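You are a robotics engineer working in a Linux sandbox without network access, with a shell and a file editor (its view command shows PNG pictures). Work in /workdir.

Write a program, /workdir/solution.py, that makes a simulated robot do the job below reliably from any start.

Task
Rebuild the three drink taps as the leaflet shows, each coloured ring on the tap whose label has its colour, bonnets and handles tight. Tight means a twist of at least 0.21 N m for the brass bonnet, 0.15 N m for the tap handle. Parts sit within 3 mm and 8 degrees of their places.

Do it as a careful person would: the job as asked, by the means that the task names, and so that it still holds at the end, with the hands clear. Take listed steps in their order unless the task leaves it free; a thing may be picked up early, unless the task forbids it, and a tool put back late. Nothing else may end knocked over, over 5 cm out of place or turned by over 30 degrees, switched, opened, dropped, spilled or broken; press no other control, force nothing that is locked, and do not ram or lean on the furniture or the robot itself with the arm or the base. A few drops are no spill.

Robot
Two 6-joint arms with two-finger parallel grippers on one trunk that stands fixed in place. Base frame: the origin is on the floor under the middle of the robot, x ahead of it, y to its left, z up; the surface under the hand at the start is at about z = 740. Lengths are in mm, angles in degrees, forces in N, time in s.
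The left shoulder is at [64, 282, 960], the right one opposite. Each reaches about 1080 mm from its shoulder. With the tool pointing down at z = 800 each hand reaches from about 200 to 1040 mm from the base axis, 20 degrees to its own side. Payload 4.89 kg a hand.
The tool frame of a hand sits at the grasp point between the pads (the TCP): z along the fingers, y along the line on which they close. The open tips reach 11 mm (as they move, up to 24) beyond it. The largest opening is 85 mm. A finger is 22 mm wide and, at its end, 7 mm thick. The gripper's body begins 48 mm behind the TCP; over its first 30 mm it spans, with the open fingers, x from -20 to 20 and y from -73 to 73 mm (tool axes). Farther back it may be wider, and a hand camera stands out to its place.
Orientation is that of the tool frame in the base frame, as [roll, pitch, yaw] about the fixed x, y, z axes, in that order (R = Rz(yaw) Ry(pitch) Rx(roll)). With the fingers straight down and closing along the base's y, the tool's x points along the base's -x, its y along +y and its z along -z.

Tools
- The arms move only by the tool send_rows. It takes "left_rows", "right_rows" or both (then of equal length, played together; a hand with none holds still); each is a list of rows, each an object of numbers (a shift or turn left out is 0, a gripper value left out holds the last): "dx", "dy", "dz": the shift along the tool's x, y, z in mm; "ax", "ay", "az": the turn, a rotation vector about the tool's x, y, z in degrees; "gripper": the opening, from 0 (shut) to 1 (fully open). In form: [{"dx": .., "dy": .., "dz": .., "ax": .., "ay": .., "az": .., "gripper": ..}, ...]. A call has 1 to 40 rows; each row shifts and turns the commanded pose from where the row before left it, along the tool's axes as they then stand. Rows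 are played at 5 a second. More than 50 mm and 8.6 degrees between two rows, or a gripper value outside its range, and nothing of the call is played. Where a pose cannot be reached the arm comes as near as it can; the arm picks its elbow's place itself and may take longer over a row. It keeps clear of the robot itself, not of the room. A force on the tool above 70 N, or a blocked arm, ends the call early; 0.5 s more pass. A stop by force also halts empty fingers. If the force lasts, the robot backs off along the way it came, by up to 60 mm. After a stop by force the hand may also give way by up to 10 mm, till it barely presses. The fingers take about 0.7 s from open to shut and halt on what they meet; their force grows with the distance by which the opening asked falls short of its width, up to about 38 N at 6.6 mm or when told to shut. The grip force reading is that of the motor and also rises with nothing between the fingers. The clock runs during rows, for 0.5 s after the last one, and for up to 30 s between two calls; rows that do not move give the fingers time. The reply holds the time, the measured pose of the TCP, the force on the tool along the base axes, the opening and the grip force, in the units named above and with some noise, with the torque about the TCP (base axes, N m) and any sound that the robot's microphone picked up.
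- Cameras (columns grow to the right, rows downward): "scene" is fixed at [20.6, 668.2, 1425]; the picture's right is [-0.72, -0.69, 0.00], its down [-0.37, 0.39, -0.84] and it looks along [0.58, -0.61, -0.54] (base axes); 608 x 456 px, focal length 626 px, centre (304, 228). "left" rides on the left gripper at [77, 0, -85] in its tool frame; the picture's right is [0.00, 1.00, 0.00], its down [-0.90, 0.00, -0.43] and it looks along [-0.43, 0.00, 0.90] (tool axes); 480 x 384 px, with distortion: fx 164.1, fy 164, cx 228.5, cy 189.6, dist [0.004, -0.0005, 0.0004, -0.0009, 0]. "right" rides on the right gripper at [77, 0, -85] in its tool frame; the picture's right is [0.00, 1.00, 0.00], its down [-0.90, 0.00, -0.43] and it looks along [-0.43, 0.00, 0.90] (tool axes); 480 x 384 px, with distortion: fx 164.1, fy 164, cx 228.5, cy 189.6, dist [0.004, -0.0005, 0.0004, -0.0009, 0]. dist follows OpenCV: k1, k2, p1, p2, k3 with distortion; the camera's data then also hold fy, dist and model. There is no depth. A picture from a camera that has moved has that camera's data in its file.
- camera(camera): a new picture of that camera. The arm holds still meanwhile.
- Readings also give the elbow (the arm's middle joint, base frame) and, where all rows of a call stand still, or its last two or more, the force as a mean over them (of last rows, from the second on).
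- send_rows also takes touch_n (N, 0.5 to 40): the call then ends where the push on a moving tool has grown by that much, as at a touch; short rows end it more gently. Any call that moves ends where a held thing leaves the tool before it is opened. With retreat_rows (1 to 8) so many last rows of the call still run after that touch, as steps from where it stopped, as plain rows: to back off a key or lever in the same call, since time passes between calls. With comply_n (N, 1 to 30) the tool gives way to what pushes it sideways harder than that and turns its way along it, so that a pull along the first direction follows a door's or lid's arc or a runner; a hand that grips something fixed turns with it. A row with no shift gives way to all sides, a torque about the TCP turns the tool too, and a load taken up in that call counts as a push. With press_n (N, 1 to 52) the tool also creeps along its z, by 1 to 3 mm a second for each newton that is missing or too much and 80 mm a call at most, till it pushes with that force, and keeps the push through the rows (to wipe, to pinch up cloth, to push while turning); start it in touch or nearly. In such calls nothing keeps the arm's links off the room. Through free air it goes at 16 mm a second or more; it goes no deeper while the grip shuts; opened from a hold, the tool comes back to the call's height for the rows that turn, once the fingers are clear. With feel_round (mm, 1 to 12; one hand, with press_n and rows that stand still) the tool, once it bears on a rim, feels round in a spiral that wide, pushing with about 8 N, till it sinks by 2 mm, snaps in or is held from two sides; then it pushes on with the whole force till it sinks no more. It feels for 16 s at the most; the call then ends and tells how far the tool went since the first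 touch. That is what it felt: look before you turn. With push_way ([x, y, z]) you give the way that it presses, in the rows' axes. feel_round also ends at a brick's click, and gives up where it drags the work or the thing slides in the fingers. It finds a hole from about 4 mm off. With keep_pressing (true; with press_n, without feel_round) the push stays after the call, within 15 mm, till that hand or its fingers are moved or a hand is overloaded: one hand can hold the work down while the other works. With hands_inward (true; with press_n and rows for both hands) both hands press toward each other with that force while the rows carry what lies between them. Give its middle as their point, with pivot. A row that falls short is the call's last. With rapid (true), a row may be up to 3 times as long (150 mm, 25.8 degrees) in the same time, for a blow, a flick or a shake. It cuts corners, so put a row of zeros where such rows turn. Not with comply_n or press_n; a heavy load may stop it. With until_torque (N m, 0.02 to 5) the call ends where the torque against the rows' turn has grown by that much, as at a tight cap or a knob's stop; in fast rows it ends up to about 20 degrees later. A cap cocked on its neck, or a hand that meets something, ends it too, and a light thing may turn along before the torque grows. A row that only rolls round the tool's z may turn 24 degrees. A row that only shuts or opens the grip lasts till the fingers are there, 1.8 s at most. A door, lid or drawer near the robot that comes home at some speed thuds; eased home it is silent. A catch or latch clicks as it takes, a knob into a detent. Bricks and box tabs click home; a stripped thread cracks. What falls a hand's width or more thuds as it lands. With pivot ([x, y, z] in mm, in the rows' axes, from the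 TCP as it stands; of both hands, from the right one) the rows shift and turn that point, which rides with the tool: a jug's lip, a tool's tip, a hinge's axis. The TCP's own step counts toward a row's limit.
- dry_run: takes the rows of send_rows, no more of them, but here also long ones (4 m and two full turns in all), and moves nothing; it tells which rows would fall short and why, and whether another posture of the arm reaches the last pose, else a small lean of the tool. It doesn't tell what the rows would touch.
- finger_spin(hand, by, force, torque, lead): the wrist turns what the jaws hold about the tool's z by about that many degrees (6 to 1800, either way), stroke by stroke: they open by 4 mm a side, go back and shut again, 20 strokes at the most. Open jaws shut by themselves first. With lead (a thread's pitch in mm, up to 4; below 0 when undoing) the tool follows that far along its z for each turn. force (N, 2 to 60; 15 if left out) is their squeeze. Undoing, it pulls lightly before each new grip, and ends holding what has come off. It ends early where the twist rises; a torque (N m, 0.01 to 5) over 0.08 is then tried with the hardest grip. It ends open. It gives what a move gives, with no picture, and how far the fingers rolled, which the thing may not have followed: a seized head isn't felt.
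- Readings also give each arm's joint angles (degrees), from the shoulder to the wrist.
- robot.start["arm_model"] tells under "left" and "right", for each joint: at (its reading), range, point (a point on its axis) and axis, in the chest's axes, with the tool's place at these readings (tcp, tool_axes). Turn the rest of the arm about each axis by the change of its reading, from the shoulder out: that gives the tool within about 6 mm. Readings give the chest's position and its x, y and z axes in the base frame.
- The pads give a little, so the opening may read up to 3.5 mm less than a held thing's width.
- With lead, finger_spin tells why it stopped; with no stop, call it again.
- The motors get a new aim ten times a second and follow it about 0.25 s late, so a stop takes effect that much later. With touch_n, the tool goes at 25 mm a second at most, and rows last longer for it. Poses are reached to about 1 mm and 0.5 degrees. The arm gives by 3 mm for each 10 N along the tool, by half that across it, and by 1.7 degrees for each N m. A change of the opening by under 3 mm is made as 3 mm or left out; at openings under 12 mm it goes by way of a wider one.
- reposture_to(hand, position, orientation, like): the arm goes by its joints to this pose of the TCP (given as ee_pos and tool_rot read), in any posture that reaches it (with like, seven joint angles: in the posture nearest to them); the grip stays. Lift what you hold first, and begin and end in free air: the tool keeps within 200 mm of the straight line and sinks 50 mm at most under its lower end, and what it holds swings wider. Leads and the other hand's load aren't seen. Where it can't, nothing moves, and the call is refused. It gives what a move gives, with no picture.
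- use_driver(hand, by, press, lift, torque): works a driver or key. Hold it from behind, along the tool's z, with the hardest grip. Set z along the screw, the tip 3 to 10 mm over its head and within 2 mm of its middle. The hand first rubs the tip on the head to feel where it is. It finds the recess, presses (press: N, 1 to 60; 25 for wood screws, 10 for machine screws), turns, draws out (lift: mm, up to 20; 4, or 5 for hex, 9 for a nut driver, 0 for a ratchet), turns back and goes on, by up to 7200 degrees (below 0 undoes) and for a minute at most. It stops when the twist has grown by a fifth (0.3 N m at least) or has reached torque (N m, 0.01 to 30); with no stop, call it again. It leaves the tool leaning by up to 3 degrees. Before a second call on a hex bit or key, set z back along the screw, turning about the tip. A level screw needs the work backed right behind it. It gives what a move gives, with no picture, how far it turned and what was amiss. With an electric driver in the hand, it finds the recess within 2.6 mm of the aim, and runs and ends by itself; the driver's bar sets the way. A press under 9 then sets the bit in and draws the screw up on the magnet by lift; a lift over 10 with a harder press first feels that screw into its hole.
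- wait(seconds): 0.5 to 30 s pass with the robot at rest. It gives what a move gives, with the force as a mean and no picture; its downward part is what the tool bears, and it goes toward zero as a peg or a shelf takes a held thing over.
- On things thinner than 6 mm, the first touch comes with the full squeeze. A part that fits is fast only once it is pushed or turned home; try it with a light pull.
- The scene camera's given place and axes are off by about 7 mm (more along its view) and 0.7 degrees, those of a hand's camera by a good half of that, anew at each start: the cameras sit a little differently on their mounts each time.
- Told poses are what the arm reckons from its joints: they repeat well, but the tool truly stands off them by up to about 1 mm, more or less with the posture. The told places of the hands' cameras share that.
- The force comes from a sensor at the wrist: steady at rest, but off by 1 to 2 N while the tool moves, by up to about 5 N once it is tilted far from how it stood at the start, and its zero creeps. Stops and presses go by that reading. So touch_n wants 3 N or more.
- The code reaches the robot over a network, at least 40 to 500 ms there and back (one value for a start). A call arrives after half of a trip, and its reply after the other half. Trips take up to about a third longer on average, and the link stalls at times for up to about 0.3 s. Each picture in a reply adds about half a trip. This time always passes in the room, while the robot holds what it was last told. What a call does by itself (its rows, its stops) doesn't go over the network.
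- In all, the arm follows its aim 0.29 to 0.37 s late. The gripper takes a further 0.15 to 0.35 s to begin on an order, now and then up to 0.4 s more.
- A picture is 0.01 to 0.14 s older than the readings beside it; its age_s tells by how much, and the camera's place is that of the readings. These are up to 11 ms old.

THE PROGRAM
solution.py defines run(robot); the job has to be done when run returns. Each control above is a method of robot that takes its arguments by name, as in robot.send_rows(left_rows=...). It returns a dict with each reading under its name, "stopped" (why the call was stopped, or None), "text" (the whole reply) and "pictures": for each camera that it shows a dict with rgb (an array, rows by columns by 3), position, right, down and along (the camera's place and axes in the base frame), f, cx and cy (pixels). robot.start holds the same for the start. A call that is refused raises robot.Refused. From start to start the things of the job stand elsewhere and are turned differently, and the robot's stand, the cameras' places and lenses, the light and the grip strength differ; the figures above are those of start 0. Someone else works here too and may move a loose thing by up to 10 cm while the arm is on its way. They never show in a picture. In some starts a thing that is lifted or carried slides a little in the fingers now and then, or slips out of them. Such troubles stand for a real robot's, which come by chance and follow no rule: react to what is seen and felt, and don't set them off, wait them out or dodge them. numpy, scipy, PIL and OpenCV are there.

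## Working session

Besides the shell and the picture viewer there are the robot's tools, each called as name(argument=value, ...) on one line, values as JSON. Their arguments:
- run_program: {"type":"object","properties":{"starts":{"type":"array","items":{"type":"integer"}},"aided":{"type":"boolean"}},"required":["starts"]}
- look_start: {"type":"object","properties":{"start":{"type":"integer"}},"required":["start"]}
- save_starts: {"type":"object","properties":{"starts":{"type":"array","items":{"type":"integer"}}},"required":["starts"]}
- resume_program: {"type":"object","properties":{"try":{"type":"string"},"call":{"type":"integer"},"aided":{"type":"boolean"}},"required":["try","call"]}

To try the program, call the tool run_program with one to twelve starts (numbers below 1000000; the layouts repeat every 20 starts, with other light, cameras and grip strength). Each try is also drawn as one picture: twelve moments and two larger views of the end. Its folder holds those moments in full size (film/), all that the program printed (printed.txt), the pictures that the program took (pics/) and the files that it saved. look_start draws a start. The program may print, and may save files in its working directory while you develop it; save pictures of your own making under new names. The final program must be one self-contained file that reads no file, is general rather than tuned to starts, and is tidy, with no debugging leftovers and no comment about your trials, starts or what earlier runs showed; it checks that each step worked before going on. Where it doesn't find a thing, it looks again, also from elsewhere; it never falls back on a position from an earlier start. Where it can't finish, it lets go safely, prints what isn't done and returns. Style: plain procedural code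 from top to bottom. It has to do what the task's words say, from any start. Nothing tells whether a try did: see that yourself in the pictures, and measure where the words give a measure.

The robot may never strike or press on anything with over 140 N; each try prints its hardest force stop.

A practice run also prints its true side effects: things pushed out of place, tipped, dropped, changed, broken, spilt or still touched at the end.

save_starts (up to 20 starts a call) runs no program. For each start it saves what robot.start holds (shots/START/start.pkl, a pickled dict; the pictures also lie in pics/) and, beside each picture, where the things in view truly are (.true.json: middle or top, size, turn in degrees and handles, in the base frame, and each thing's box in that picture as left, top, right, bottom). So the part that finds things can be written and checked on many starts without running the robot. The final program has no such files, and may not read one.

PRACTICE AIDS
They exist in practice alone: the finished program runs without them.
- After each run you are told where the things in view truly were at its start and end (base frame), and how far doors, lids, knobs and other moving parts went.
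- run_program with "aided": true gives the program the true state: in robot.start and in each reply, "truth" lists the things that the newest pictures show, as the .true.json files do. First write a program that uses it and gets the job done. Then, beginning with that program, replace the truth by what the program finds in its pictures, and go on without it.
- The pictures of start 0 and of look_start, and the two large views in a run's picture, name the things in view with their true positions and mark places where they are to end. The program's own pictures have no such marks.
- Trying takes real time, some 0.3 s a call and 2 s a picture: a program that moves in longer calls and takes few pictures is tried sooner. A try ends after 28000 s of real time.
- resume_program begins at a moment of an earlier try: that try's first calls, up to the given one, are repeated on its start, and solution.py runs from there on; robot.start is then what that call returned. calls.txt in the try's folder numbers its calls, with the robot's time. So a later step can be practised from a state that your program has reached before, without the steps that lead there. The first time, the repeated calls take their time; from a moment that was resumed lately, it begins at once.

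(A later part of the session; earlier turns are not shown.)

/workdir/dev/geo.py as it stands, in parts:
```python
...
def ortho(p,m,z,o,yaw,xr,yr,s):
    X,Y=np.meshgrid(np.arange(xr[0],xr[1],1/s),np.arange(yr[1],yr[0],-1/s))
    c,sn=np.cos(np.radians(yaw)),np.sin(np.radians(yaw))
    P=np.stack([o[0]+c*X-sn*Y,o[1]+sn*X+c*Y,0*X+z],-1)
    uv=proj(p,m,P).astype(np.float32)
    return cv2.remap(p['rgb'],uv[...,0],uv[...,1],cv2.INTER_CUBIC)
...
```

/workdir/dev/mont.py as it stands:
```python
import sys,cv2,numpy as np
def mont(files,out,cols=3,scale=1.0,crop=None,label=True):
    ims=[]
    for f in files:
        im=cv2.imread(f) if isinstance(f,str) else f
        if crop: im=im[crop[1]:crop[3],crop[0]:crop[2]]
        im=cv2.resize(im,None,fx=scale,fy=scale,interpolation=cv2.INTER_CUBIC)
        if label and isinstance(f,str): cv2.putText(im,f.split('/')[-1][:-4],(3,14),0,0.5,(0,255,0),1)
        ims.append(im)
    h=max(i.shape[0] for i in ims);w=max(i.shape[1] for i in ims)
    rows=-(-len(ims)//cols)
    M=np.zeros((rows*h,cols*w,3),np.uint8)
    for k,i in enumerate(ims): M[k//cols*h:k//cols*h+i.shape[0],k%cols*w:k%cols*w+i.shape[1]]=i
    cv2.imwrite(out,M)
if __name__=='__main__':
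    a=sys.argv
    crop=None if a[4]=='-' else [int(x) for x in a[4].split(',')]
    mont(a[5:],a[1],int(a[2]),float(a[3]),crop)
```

resume_program(try="runs/016_start0", call=330, aided=true)

```text
start 0: the program ran to its end; ended at 495 s after 111 calls; force stops 0; side effects: none; picture: runs/017_start0/film.png
truly, at the start (base frame, mm): tap head middle [653.0, 103.0, 796.0], turned -86.0 degrees; tap lever middle [584.0, 330.0, 777.0], turned -81.0 degrees; nylon bush middle [580.0, -323.0, 744.0], turned -110.0 degrees; blue ring middle [441.0, 145.0, 747.0], turned 56.0 degrees; tap lever middle [643.0, 340.0, 777.0], turned -81.0 degrees; nylon bush middle [714.0, -236.0, 744.0], turned 24.0 degrees; red ring middle [688.0, -85.0, 747.0], turned -43.0 degrees; tap lever middle [703.0, 349.0, 777.0], turned -81.0 degrees; nylon bush middle [530.0, 78.0, 744.0], turned -54.0 degrees; yellow ring middle [598.0, -109.0, 747.0], turned 36.0 degrees; brass bonnet middle [529.0, -66.0, 750.0], turned -173.0 degrees; tap handle middle [575.0, 389.0, 810.0], turned 99.0 degrees; brass bonnet middle [720.0, -292.0, 750.0], turned 48.0 degrees; tap handle middle [634.0, 399.0, 810.0], turned 99.0 degrees; brass bonnet middle [542.0, -137.0, 750.0], turned -3.0 degrees; tap handle middle [693.0, 409.0, 810.0], turned 99.0 degrees
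truly, at the end (base frame, mm): tap head middle [653.0, 102.0, 796.0], turned -86.0 degrees; tap lever middle [627.0, 191.0, 860.0], turned -87.0 degrees; nylon bush middle [580.0, -323.0, 744.0], turned -110.0 degrees; blue ring middle [441.0, 145.0, 747.0], turned 56.0 degrees; tap lever middle [633.0, 102.0, 869.0], turned -176.0 degrees; nylon bush middle [714.0, -236.0, 744.0], turned 24.0 degrees; red ring middle [688.0, -85.0, 747.0], turned -43.0 degrees; tap lever middle [639.0, 10.0, 861.0], turned -83.0 degrees; yellow ring middle [598.0, -109.0, 747.0], turned 36.0 degrees; brass bonnet middle [627.0, 191.0, 854.0], turned -173.0 degrees; tap handle middle [575.0, 389.0, 810.0], turned 99.0 degrees; brass bonnet middle [720.0, -292.0, 750.0], turned 48.0 degrees; tap handle middle [634.0, 399.0, 810.0], turned 99.0 degrees; brass bonnet middle [542.0, -137.0, 750.0], turned -3.0 degrees; tap handle middle [693.0, 409.0, 810.0], turned 99.0 degrees; tap leaflet middle [880.0, 11.0, 873.0], turned -89.0 degrees
135.4, 1057.9] [-177.5, -1.3, -179.8] [8.7, 16.6, -6.8] 0.0  389.6
left go [ 639.3   11.  1000. ] -> [636.6, 7.0, 1021.2] [-179.9, -0.1, -176.3] [-0.3, -0.4, -0.3] 0.0  391.3
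left go [639.3  11.  940. ] -> [638.5, 9.4, 946.3] [179.9, 0.0, -176.3] [0.1, -0.4, 0.6] 0.0  392.3
left go [639.3  11.  925. ] -> [638.4, 10.8, 927.8] [179.9, 0.0, -176.3] [0.2, -0.2, 0.2] 0.0  393.2
left go [639.3  11.  870. ] -> [638.9, 10.5, 915.8] [179.9, 0.1, -176.3] [0.2, -0.6, 1.3] 0.0 stopped in row 9 (left hand): the force on the tool changed by as much as was asked; the c 395.5
T touch []
None [638.1, 6.5, 915.9]
T felt []
left go [639.3  11.  915.9] -> [639.1, 9.9, 915.7] [-179.8, 0.0, -175.8] [0.0, -0.5, 6.2] 0.0  413.9
None [638.9, 10.1, 915.7] [-179.6, 0.3, 44.0] [0.04, -0.01, 0.01] 416.4
T man []
None [638.6, 10.0, 915.8] [-179.6, 0.4, 43.9] [0.06, -0.01, 0.04] 426.2
T man []
stopped in row 3 (left hand): the held thing left the tool; the commanded pose is now the measured one [639.1, 10.2, 915.8] [179.7, 0.2, -61.9] [-0.01, 0.03, 0.02] 433.8
T man []
-58.8 0.0 915.8 0.0 None T b []
-57.0 -0.02 915.8 0.0 None T b []
-55.0 -0.01 915.8 0.0 None T b []
-52.9 0.0 915.8 0.0 None T b []
-50.7 0.0 915.9 0.0 None T b []
-48.9 0.01 915.9 0.0 None T b []
-46.8 0.01 915.9 0.0 None T b []
-44.7 0.01 915.9 0.0 None T b []
-42.9 -0.01 915.9 0.0 None T b []
-40.9 0.0 915.9 0.0 None T b []
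-38.8 0.0 916.0 0.0 None T b []
-37.1 -0.01 916.0 0.0 None T b []
-35.1 0.0 916.0 0.0 None T b []
-33.1 0.0 916.0 0.0 None T b []
-34.8 -0.01 916.0 0.0 None T c []
-36.8 0.0 916.0 0.0 None T c []
-38.9 -0.01 916.0 0.0 None T c []
-40.9 0.0 916.0 0.0 None T c []
-43.1 0.0 916.0 0.0 None T c []
-44.9 0.0 916.0 0.0 None T c []
-46.8 -0.02 916.1 0.0 None T c []
-48.8 -0.01 916.1 0.0 None T c []
-50.9 -0.01 916.1 0.0 None T c []
-52.6 -0.01 916.1 0.0 None T c []
-54.9 0.0 916.1 0.0 None T c []
-57.0 0.0 916.1 0.0 None T c []
-58.7 0.01 916.1 0.0 None T c []
-60.8 0.0 916.1 0.0 None T c []
-62.9 0.0 916.1 0.0 None T c []
-64.9 0.0 916.1 0.0 None T c []
-66.8 -0.01 916.1 0.0 None T c []
-68.9 0.0 916.1 0.0 None T c []
-70.8 -0.01 916.0 0.0 None T c []
-72.8 0.0 916.0 0.0 None T c []
-74.8 0.0 916.1 0.0 None T c []
-76.8 -0.01 916.0 0.0 None T c []
-78.9 0.01 916.0 0.0 None T c []
-80.9 -0.02 916.0 0.0 None T c []
-82.8 0.0 916.0 0.0 None T c []
-84.9 0.0 916.0 0.0 None T c []
-86.8 -0.01 916.0 0.0 None T c []
-88.8 0.0 916.0 0.0 None T c []
-90.8 -0.01 916.0 0.0 None T c []
-92.9 0.0 916.0 0.0 None T c []
```

```bash
cd /workdir; sed -E "s/\('p head', //; s/\.0([],)])/\1/g; s/None T//; s/'bonnet', //; s/'handle', //" runs/017_start0/printed.txt | cut -c1-220
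```

```text
left go [ 542 -137 1000] -> [543.3, -132.2, 997.5] [-176, -0.6, 179.6] [3.3, 24.1, -2.5] 50.4  385.0
left go [ 542 -137  820] -> [544, -133.4, 988.4] [-175.3, -0.6, 179.5] [3.7, 22.4, 8.5] 50.4  385.9
left go [ 542 -137  766] -> [544, -133.4, 988.3] [-175.3, -0.6, 179.5] [3.7, 22.5, 8.5] 50.4  386.8
left grip 0 [543.6, -133.3, 988.1] 0.0 30.6 [4.4, 21.6, 8.5] None 388.5
left go [ 542 -137 1000] -> [543, -135.4, 1057.9] [-177.5, -1.3, -179.8] [8.7, 16.6, -6.8] 0.0  389.6
left go [ 639.3   11.  1000. ] -> [636.6, 7, 1021.2] [-179.9, -0.1, -176.3] [-0.3, -0.4, -0.3] 0.0  391.3
left go [639.3  11.  940. ] -> [638.5, 9.4, 946.3] [179.9, 0, -176.3] [0.1, -0.4, 0.6] 0.0  392.3
left go [639.3  11.  925. ] -> [638.4, 10.8, 927.8] [179.9, 0, -176.3] [0.2, -0.2, 0.2] 0.0  393.2
left go [639.3  11.  870. ] -> [638.9, 10.5, 915.8] [179.9, 0.1, -176.3] [0.2, -0.6, 1.3] 0.0 stopped in row 9 (left hand): the force on the tool changed by as much as was asked; the c 395.5
T touch []
None [638.1, 6.5, 915.9]
T felt []
left go [639.3  11.  915.9] -> [639.1, 9.9, 915.7] [-179.8, 0, -175.8] [0, -0.5, 6.2] 0.0  413.9
None [638.9, 10.1, 915.7] [-179.6, 0.3, 44] [0.04, -0.01, 0.01] 416.4
T man []
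None [638.6, 10, 915.8] [-179.6, 0.4, 43.9] [0.06, -0.01, 0.04] 426.2
T man []
stopped in row 3 (left hand): the held thing left the tool; the commanded pose is now the measured one [639.1, 10.2, 915.8] [179.7, 0.2, -61.9] [-0.01, 0.03, 0.02] 433.8
T man []
-58.8 0.0 915.8 0.0  b []
-57.0 -0.02 915.8 0.0  b []
-55.0 -0.01 915.8 0.0  b []
-52.9 0.0 915.8 0.0  b []
-50.7 0.0 915.9 0.0  b []
-48.9 0.01 915.9 0.0  b []
-46.8 0.01 915.9 0.0  b []
-44.7 0.01 915.9 0.0  b []
-42.9 -0.01 915.9 0.0  b []
-40.9 0.0 915.9 0.0  b []
-38.8 0.0 916.0 0.0  b []
-37.1 -0.01 916.0 0.0  b []
-35.1 0.0 916.0 0.0  b []
-33.1 0.0 916.0 0.0  b []
-34.8 -0.01 916.0 0.0  c []
-36.8 0.0 916.0 0.0  c []
-38.9 -0.01 916.0 0.0  c []
-40.9 0.0 916.0 0.0  c []
-43.1 0.0 916.0 0.0  c []
-44.9 0.0 916.0 0.0  c []
-46.8 -0.02 916.1 0.0  c []
-48.8 -0.01 916.1 0.0  c []
-50.9 -0.01 916.1 0.0  c []
-52.6 -0.01 916.1 0.0  c []
-54.9 0.0 916.1 0.0  c []
-57.0 0.0 916.1 0.0  c []
-58.7 0.01 916.1 0.0  c []
-60.8 0.0 916.1 0.0  c []
-62.9 0.0 916.1 0.0  c []
-64.9 0.0 916.1 0.0  c []
-66.8 -0.01 916.1 0.0  c []
-68.9 0.0 916.1 0.0  c []
-70.8 -0.01 916.0 0.0  c []
-72.8 0.0 916.0 0.0  c []
-74.8 0.0 916.1 0.0  c []
-76.8 -0.01 916.0 0.0  c []
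-78.9 0.01 916.0 0.0  c []
-80.9 -0.02 916.0 0.0  c []
-82.8 0.0 916.0 0.0  c []
-84.9 0.0 916.0 0.0  c []
-86.8 -0.01 916.0 0.0  c []
-88.8 0.0 916.0 0.0  c []
-90.8 -0.01 916.0 0.0  c []
-92.9 0.0 916.0 0.0  c []
```

```bash
cd /workdir; python3 - <<'EOF'
import pickle
L=pickle.load(open('runs/017_start0/log.pkl','rb'))
for i,(n,kw,r) in enumerate(L[:8]):
    if 'left_ee_pos' in r: print(i,r['left_ee_pos'],r['left_contact_force'],'| right',r['right_ee_pos'],r['right_contact_force'],r['stopped'])
s=pickle.load(open('shots/0/start.pkl','rb'))
print([k for k in s]); print(s['arm_model']['left']); print(s['arm_model']['right'])
print({k:(v if k!='rgb' else v.shape) for k,v in s['pictures']['left'].items()})
EOF
```

```text
0 [627.3, 191.3, 1001.4] [0.0, -0.6, -0.6] | right [515.0, -221.8, 1076.2] [1.8, 0.1, 0.2] None
1 [543.3, -132.2, 997.5] [3.3, 24.1, -2.5] | right [514.5, -228.2, 1076.6] [-2.1, -24.0, 2.8] None
2 [544.0, -133.4, 988.4] [3.7, 22.4, 8.5] | right [514.1, -227.9, 1071.5] [-2.4, -22.2, -7.9] None
3 [544.0, -133.4, 988.3] [3.7, 22.5, 8.5] | right [514.0, -227.8, 1071.6] [-2.5, -22.4, -7.7] None
4 [543.6, -133.3, 988.1] [4.4, 21.6, 8.5] | right [513.9, -227.7, 1071.6] [-3.0, -21.7, -7.8] None
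5 [543.0, -135.4, 1057.9] [8.7, 16.6, -6.8] | right [514.2, -225.1, 1079.0] [-7.5, -16.7, 6.7] None
6 [636.6, 7.0, 1021.2] [-0.3, -0.4, -0.3] | right [515.0, -221.7, 1076.1] [1.4, -0.3, 0.5] None
7 [638.5, 9.4, 946.3] [0.1, -0.4, 0.6] | right [514.9, -221.8, 1076.2] [1.0, -0.2, 0.7] None
['stopped', 'text', 'time_s', 'left_ee_pos', 'left_tool_rot', 'left_contact_force', 'left_moment', 'left_width', 'left_finger_force', 'left_joint angles', 'left_elbow', 'right_ee_pos', 'right_tool_rot', 'right_contact_force', 'right_moment', 'right_width', 'right_finger_force', 'right_joint angles', 'right_elbow', 'chest position', 'chest axes', 'pictures', 'arm_model']
{'at': [-1.59, 6.66, 0.0, 91.69, 98.3, 90.0, -1.55], 'range': [[-170.0, 170.0], [-95.0, 112.0], [0.0, 0.0], [2.0, 164.0], [-66.0, 273.0], [-170.0, 170.0], [-175.0, 175.0]], 'point': [[60.0, 420.0, 0.0], [63.8, 282.1, 0.0], [63.8, 282.1, 0.0], [109.4, 414.4, 422.1], [497.1, 425.1, 365.2], [500.7, 298.2, 365.2], [600.5, 300.9, 265.2]], 'axis': [[0.0, 0.0, -1.0], [-0.0277, 0.9996, 0.0], [0.0, 0.0, 0.0], [-0.0277, 0.9996, 0.0], [0.0277, -0.9996, 0.0], [0.9996, 0.0277, -0.0008], [0.0008, 0.0001, 1.0]], 'slides': [False, False, False, False, False, False, False], 'tcp': [600.4, 300.9, 123.1], 'tool_axes': [[-1.0, -0.0007, 0.0008], [-0.0007, 1.0, -0.0001], [-0.0008, -0.0001, -1.0]]}
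{'at': [7.88, -1.15, 0.0, 100.98, 99.89, 89.99, 7.91], 'range': [[-170.0, 170.0], [-95.0, 112.0], [0.0, 0.0], [2.0, 164.0], [-66.0, 273.0], [-170.0, 170.0], [-175.0, 175.0]], 'point': [[60.0, -420.0, 0.0], [41.1, -283.3, 0.0], [41.1, -283.3, 0.0], [50.6, -414.2, 424.9], [433.2, -361.3, 358.0], [415.8, -235.5, 358.0], [514.9, -221.7, 258.1]], 'axis': [[0.0, 0.0, 1.0], [-0.1371, 0.9906, 0.0], [0.0, 0.0, 0.0], [-0.1371, 0.9906, 0.0], [0.1371, -0.9906, 0.0], [-0.9906, -0.1371, -0.0011], [0.001, 0.0003, -1.0]], 'slides': [False, False, False, False, False, False, False], 'tcp': [515.1, -221.7, 116.1], 'tool_axes': [[-1.0, 0.0006, -0.001], [0.0006, 1.0, 0.0003], [0.001, 0.0003, -1.0]]}
{'position': array([ 524.1,  300.4, 1169.1]), 'right': array([-6.0e-04,  1.0e+00, -1.1e-03]), 'down': array([0.903 , 0.0011, 0.4296]), 'along': array([ 4.296e-01, -7.000e-04, -9.030e-01]), 'f': 164.1, 'cx': 228.5, 'cy': 189.6, 'fy': 164.0, 'dist': array([ 0.004 , -0.0005,  0.0004, -0.0009,  0.    ]), 'model': 'radial', 'age_s': 0.119, 'rgb': (384, 480, 3)}
```

```bash
cd /workdir; cat > dev/top.py <<'EOF'
from geo import *
import json,glob
def things(s):
    T={}
    for f in glob.glob(f'/workdir/shots/{s}/pics/*.true.json'):
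        for t in json.load(open(f))['things']: T[(t['name'],tuple(t['centre']))]=t
    return list(T.values())
if __name__=='__main__':
  for g in range(2):
    ims=[]
    for s in range(10*g,10*g+10):
        st=pickle.load(open(f'/workdir/shots/{s}/start.pkl','rb'))
        m=np.zeros(6)
        # base x up, y left
        a=[ortho(st['pictures'][h],m,740,(0,0),-90,(-620,520),(250,1050),.42)[:,:,::-1].copy() for h in('left','right')]
        im=a[0].copy(); k=int((620-40)*.42); im[:,k:]=a[1][:,k:]
        for t in things(s):
            x,y,_=t['centre']; u,v=int((620-y)*.42),int((1050-x)*.42)
            if 'head' in t['name']:
                c,n=np.cos(np.radians(t['yaw'])),np.sin(np.radians(t['yaw']))
                P=np.array([[x+c*i*145-n*j*80,y+n*i*145+c*j*80] for i,j in((-1,-1),(1,-1),(1,1),(-1,1))])
                cv2.polylines(im,[np.c_[(620-P[:,1])*.42,(1050-P[:,0])*.42].astype(np.int32)],True,(0,255,0))
            else: cv2.circle(im,(u,v),9,(255,0,255) if np.hypot(x-60,y-420)<870 else (0,0,255),1)
        cv2.putText(im,str(s),(3,16),0,.6,(0,255,0),2); ims.append(im)
    mont(ims,f'/workdir/v/top{g}.png',4)
EOF
cd dev; python3 top.py
```

```text
(no output)
```

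View /workdir/v/top0.png

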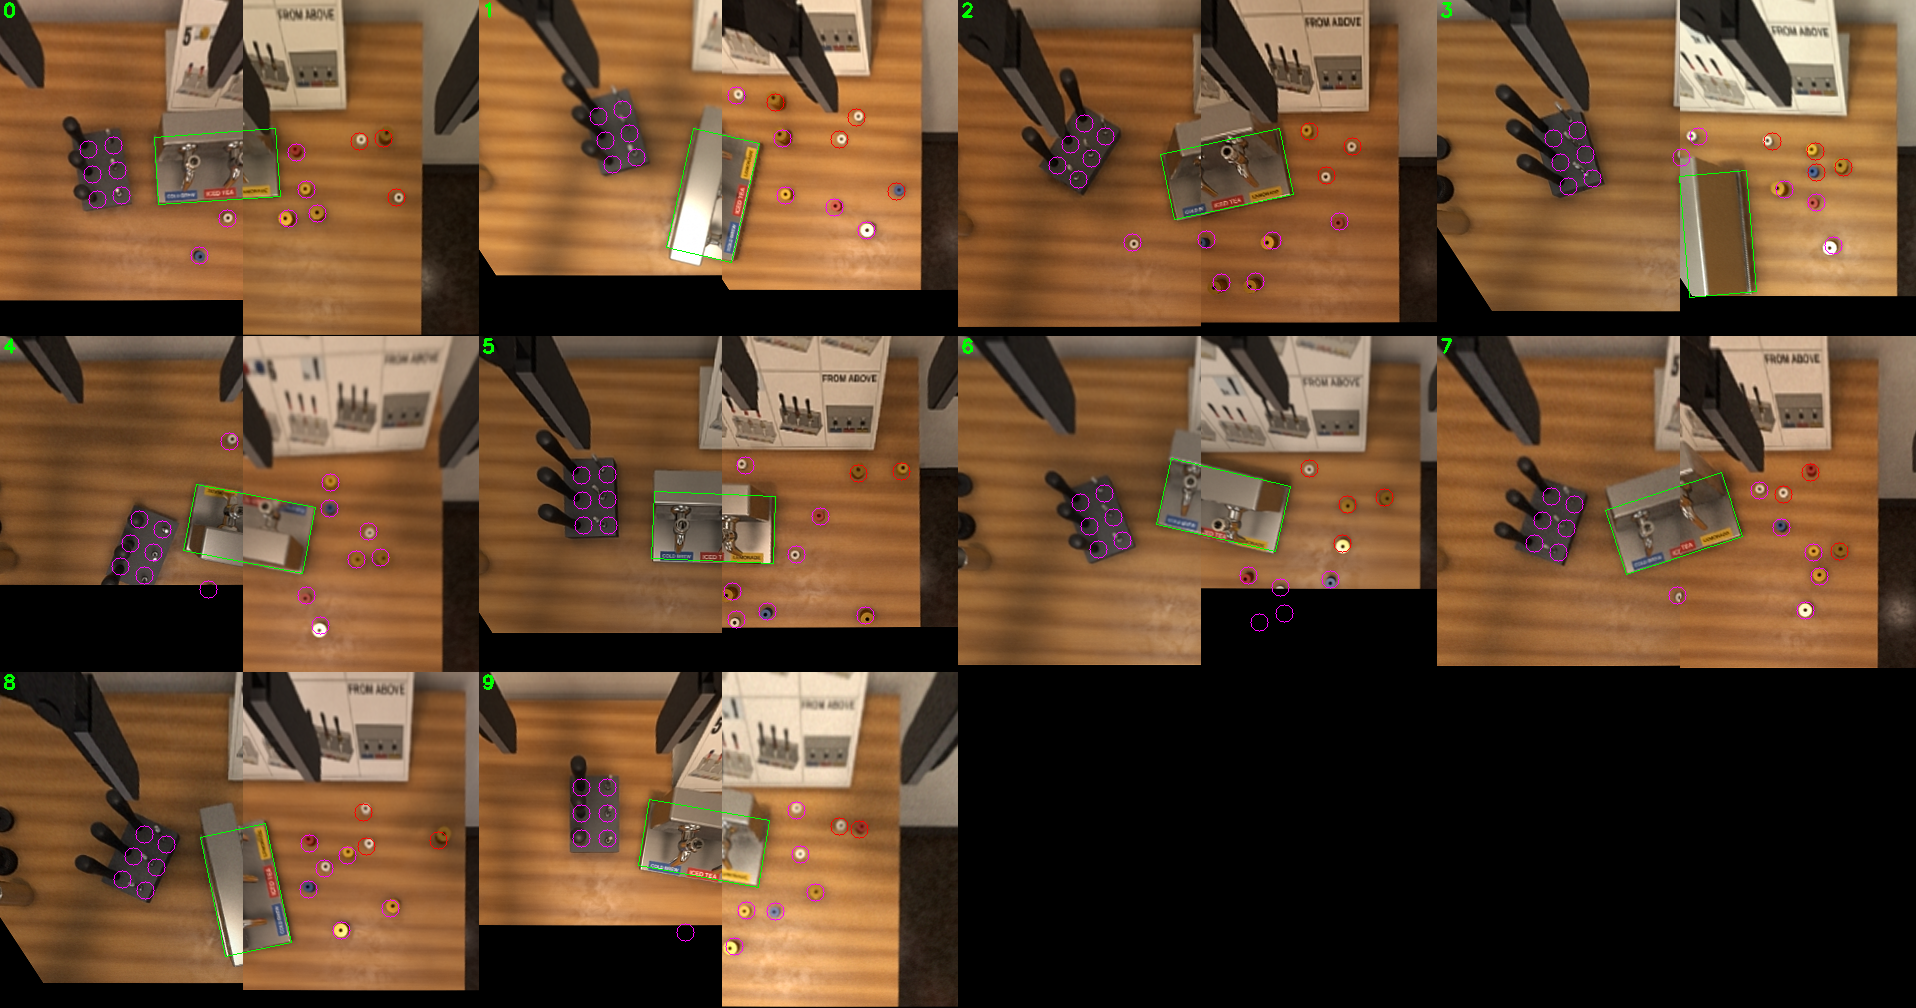

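View /workdir/v/top1.png

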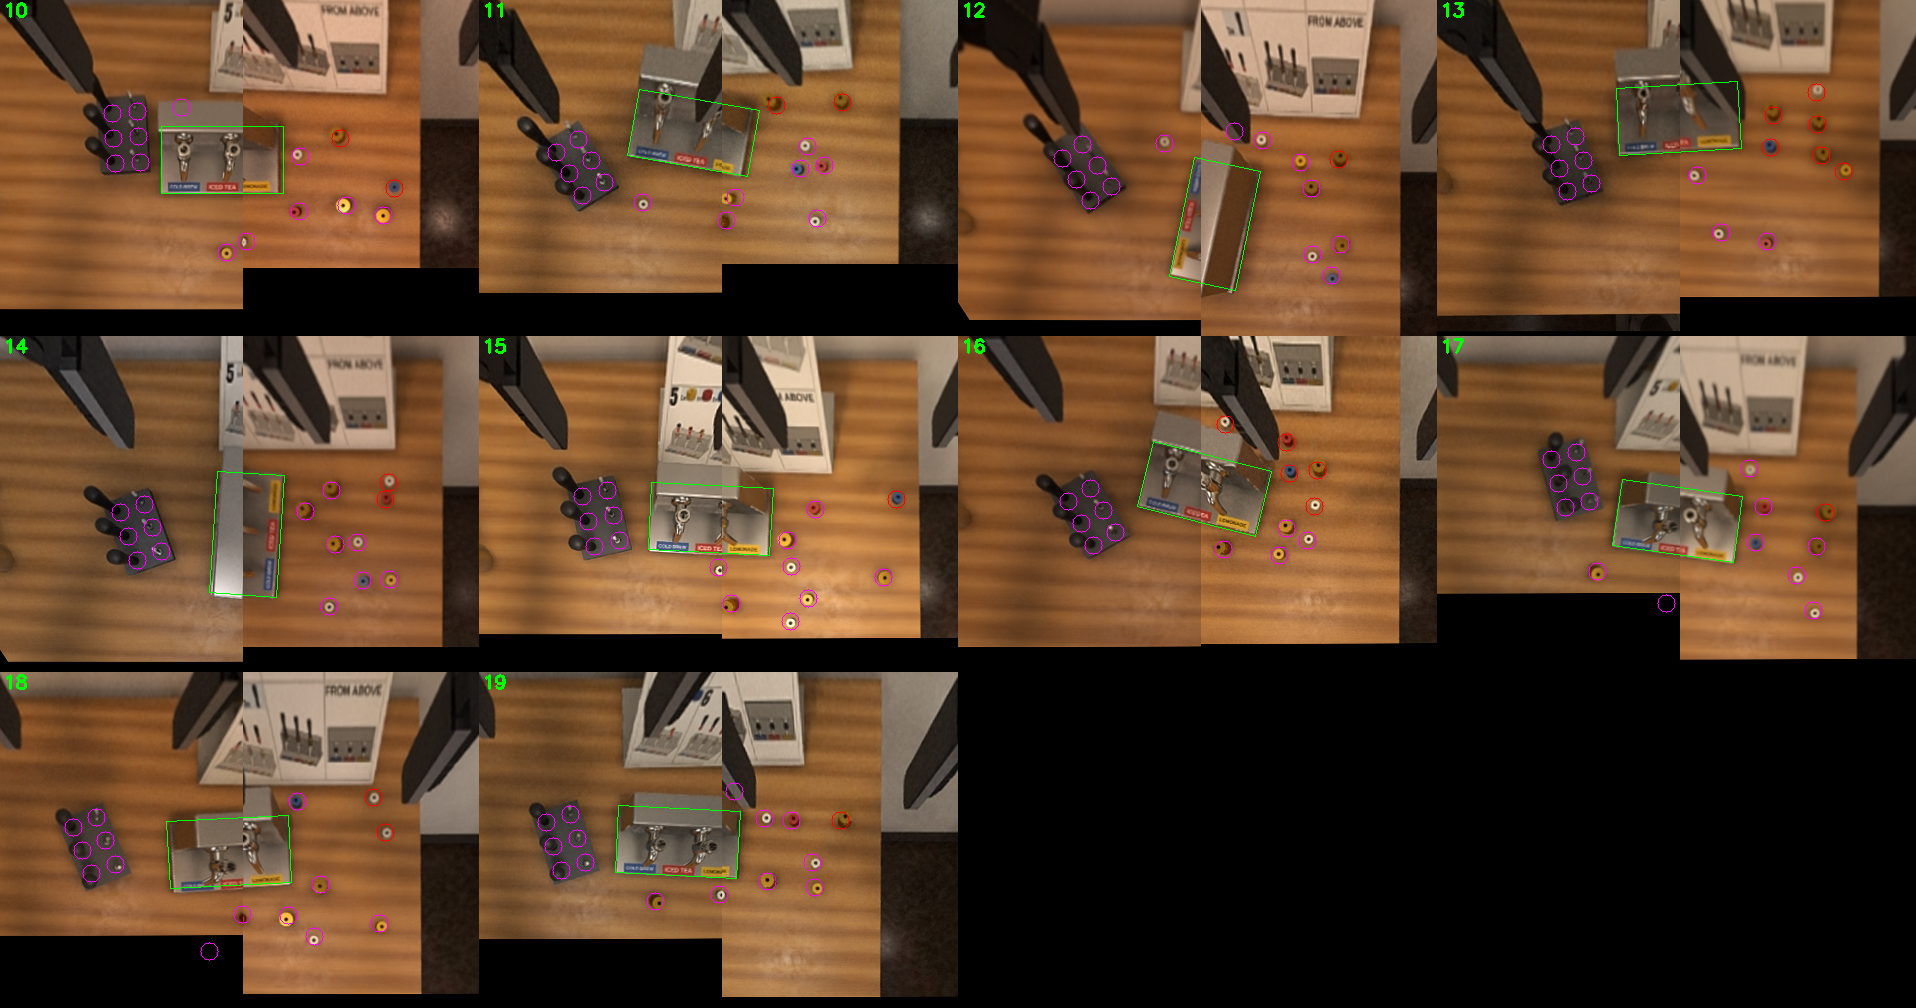

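```bash
cd /workdir; python3 - <<'EOF'
import pickle,sys,numpy as np,cv2
sys.path.insert(0,'dev')
from mont import mont
ims=[]
for f in ['006','007','009']:
    L=pickle.load(open(f'runs/{f}_start0/log.pkl','rb')); last=None
    for i,(n,kw,r) in enumerate(L):
        if 'left_ee_pos' in r: last=r
        if n=='camera' and 'left' in r['pictures']:
            print(f,i,last['left_ee_pos'],last['left_tool_rot'][2],last['left_width'],end=' | ')
    print()
import glob
for s in range(20):
    st=pickle.load(open(f'shots/{s}/start.pkl','rb'))
    print(s,st['left_ee_pos'],st['right_ee_pos'],st['left_tool_rot'],st['chest position'],st['left_width'])
EOF
```

```text
006 3 [626.2, 193.4, 924.7] -176.0 29.5 | 006 7 [529.5, 79.2, 819.9] 179.8 40.4 | 006 9 [530.4, 78.5, 764.7] 179.8 40.4 | 006 11 [530.4, 78.5, 764.8] 179.8 20.8 | 006 13 [530.9, 77.3, 1000.7] 179.8 20.8 | 006 17 [627.5, 192.2, 922.2] -176.1 20.8 | 006 19 [627.5, 192.0, 877.5] -176.1 20.8 | 006 21 [626.3, 191.8, 877.5] -176.0 20.8 | 006 23 [626.5, 191.8, 877.4] -176.0 20.8 | 006 25 [626.4, 191.8, 877.4] -176.0 34.8 | 006 27 [626.2, 191.9, 926.9] -176.0 34.8 | 006 31 [528.2, -65.6, 819.8] -179.8 54.8 | 006 33 [529.1, -66.0, 765.8] -179.8 54.8 | 006 35 [529.0, -65.7, 765.7] -179.8 0.0 | 006 37 [528.8, -65.5, 1000.4] -179.8 0.0 | 006 41 [627.7, 193.1, 923.2] -176.1 0.0 | 006 43 [628.0, 193.0, 915.8] -176.1 0.0 | 006 45 [629.0, 193.0, 915.8] -176.1 0.0 | 006 47 [629.0, 193.1, 915.9] -176.1 0.0 | 006 49 [629.0, 193.1, 915.8] -176.1 0.0 | 006 51 [629.0, 193.1, 915.8] -176.1 0.0 | 006 53 [628.8, 193.2, 915.8] -176.1 49.9 | 006 55 [629.5, 194.1, 965.6] -176.1 49.9 | 
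007 4 [530.3, 10.6, 820.4] -179.9 54.8 | 007 6 [530.4, 10.5, 766.7] -179.8 54.8 | 007 8 [530.4, 10.5, 767.0] -179.8 30.4 | 007 10 [530.3, 11.6, 1000.9] -179.8 30.4 | 007 14 [627.3, 192.5, 922.2] -175.8 30.4 | 007 16 [627.6, 192.5, 902.5] -175.8 30.4 | 007 19 [627.7, 192.4, 902.5] -175.8 30.4 | 007 21 [627.6, 192.0, 899.5] -155.9 7.9 | 007 23 [628.4, 191.8, 899.5] 154.9 13.9 | 007 25 [628.9, 192.3, 899.8] 152.2 13.9 | 007 27 [628.6, 192.5, 899.9] 152.9 13.9 | 007 29 [628.6, 192.5, 900.0] 152.9 49.9 | 007 31 [628.3, 192.6, 949.8] 152.9 49.9 | 007 35 [441.1, 145.6, 819.4] 179.8 44.9 | 007 37 [441.1, 144.3, 766.3] 179.8 44.9 | 007 39 [441.2, 144.8, 765.8] 179.8 24.0 | 007 41 [440.5, 145.0, 1000.1] 179.8 24.0 | 007 45 [627.7, 192.1, 923.5] -176.3 24.0 | 007 47 [627.8, 192.2, 896.2] -176.3 24.0 | 007 49 [627.8, 192.2, 896.2] -176.3 39.6 | 007 51 [627.5, 192.1, 945.9] -176.3 39.6 | 007 55 [574.5, 389.2, 899.8] -81.0 49.6 | 007 57 [574.6, 389.0, 847.3] -81.0 49.6 | 007 59 [574.7, 389.1, 847.5] -81.0 28.3 | 007 61 [574.7, 388.9, 899.5] -81.0 28.3 | 007 66 [627.1, 193.0, 981.9] -175.9 28.3 | 007 68 [627.4, 192.9, 968.2] -175.9 28.3 | 007 70 [626.8, 192.2, 968.5] -176.0 41.5 | 007 72 [627.1, 192.0, 968.6] -176.1 41.5 | 007 74 [626.2, 192.1, 969.1] -176.5 41.5 | 007 76 [625.3, 190.9, 970.1] -176.8 41.5 | 007 78 [625.3, 190.9, 970.1] -176.8 50.4 | 007 80 [625.1, 191.1, 1020.0] -176.8 50.4 | 
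009 6 [627.5, 191.5, 868.0] 134.8 30.8 | 009 12 [627.4, 191.4, 868.0] 127.5 30.8 | 009 18 [627.4, 191.3, 868.0] 120.4 30.0 | 009 24 [627.3, 191.3, 867.9] 112.9 30.0 | 009 26 [627.3, 191.3, 867.9] 111.6 30.0 | 009 28 [627.3, 191.3, 867.9] 111.0 50.4 | 009 30 [627.3, 191.3, 918.4] 111.0 50.4 | 009 34 [441.4, 146.2, 819.4] 179.2 45.1 | 009 36 [441.7, 145.1, 765.7] 179.2 45.1 | 009 38 [441.8, 145.1, 765.8] 179.2 24.0 | 009 40 [439.7, 145.2, 999.8] 179.2 24.0 | 009 44 [627.5, 192.2, 923.5] -176.9 24.0 | 009 46 [627.3, 192.1, 890.4] -176.9 24.0 | 009 48 [627.3, 192.1, 890.4] -176.9 39.6 | 009 50 [627.4, 192.1, 940.2] -176.9 39.6 | 009 61 [626.9, 192.1, 981.4] -176.6 28.3 | 009 63 [627.5, 191.9, 975.8] -176.6 28.3 | 009 65 [626.9, 192.6, 975.8] 42.8 28.3 | 009 70 [626.3, 189.2, 975.3] -105.9 0.0 | 009 76 [626.0, 190.9, 975.5] -112.9 0.0 | 009 82 [626.4, 191.1, 975.7] -120.7 0.0 | 009 88 [626.2, 190.9, 975.1] -128.0 0.0 | 009 94 [626.5, 191.1, 975.2] -135.3 0.0 | 009 100 [626.5, 191.1, 975.1] -143.2 0.0 | 009 101 [626.5, 191.1, 975.1] -143.2 0.0 | 009 103 [626.5, 191.2, 975.0] -143.2 49.9 | 009 105 [626.1, 191.1, 1024.8] -143.2 49.9 | 
0 [600.2, 301.1, 1083.1] [515.0, -221.9, 1076.2] [180.0, 0.0, 180.0] [0.1, 0.2, 960.0] 85.2
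1 [639.1, 161.8, 1037.9] [601.5, -381.7, 1030.3] [-180.0, 0.0, -179.9] [0.1, -0.1, 959.9] 85.3
2 [523.3, 200.4, 1047.3] [544.5, -351.0, 1074.7] [180.0, -0.1, -180.0] [-0.0, -0.1, 959.9] 85.2
3 [555.9, 69.6, 1038.6] [596.5, -420.2, 1051.6] [-180.0, 0.0, -180.0] [0.0, -0.1, 960.0] 85.2
4 [698.9, 256.2, 1027.5] [514.4, -222.6, 1083.1] [180.0, 0.0, -180.0] [0.1, -0.0, 960.1] 85.0
5 [584.5, 179.1, 1029.2] [627.5, -249.4, 1096.9] [-180.0, 0.0, 180.0] [0.0, 0.2, 959.9] 85.3
6 [549.0, 115.8, 1121.2] [691.5, -328.6, 1031.5] [-179.9, 0.1, -179.9] [0.0, 0.1, 960.0] 85.3
7 [533.0, 173.9, 1086.6] [520.3, -334.9, 1071.4] [180.0, 0.0, -180.0] [0.1, 0.0, 959.9] 85.2
8 [548.0, 117.1, 1023.2] [550.1, -319.1, 1064.9] [179.9, 0.0, 180.0] [0.1, -0.1, 960.0] 85.1
9 [687.8, 358.2, 1027.7] [533.8, -172.1, 1118.1] [-180.0, 0.0, -180.0] [0.2, -0.1, 960.1] 85.1
10 [587.9, 185.2, 1104.1] [663.7, -294.7, 1053.3] [-180.0, -0.1, 180.0] [-0.1, -0.3, 960.1] 85.0
11 [590.3, 260.3, 1019.7] [659.6, -324.4, 1022.0] [180.0, 0.0, -179.9] [0.0, 0.0, 960.1] 85.2
12 [532.0, 176.9, 1034.4] [493.5, -265.8, 1070.9] [-180.0, 0.0, -180.0] [-0.1, 0.0, 959.9] 85.3
13 [533.3, 172.7, 1105.3] [580.7, -285.1, 1019.1] [180.0, 0.0, 180.0] [0.2, -0.2, 960.1] 85.2
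14 [549.6, 109.7, 1106.0] [569.5, -343.8, 1072.2] [180.0, 0.0, -179.9] [0.3, -0.0, 960.0] 85.2
15 [591.7, 230.1, 1051.3] [582.1, -288.5, 1051.2] [180.0, 0.1, -180.0] [0.2, 0.2, 960.1] 85.2
16 [589.9, 164.8, 1114.0] [560.8, -301.0, 1033.5] [-180.0, -0.1, -179.9] [-0.1, 0.1, 960.1] 85.0
17 [694.2, 387.8, 1065.1] [527.6, -188.6, 1039.2] [-180.0, 0.0, 180.0] [-0.1, -0.0, 960.0] 85.2
18 [673.2, 385.0, 1050.7] [537.0, -160.5, 1056.9] [180.0, 0.0, 180.0] [-0.1, -0.1, 959.9] 85.3
19 [676.8, 394.0, 1074.1] [526.3, -194.8, 1044.5] [180.0, 0.0, -180.0] [0.1, -0.1, 960.0] 85.2
```

```bash
cd /workdir; python3 - <<'EOF'
import pickle,sys,numpy as np,cv2
sys.path.insert(0,'dev')
from mont import mont
Ls={f:pickle.load(open(f'runs/{f}_start0/log.pkl','rb')) for f in ['006','007','009']}
sel=[('006',7),('006',9),('006',11),('006',17),('006',27),('007',4),('007',6),('007',8),('007',14),('009',30),('007',35),('007',37),('007',39),('009',44),('009',50),('007',55),('007',57),('007',61),('009',61),('006',3)]
ims=[]
for f,i in sel:
    im=Ls[f][i][2]['pictures']['left']['rgb'][:,:,::-1][130:280,165:295]
    im=cv2.resize(im,None,fx=2.9,fy=2.9,interpolation=cv2.INTER_CUBIC); cv2.putText(im,f'{f}:{i}',(3,14),0,.5,(0,255,0),1); ims.append(im)
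mont(ims,'v/m.png',5)
EOF
```

```text
(no output)
```

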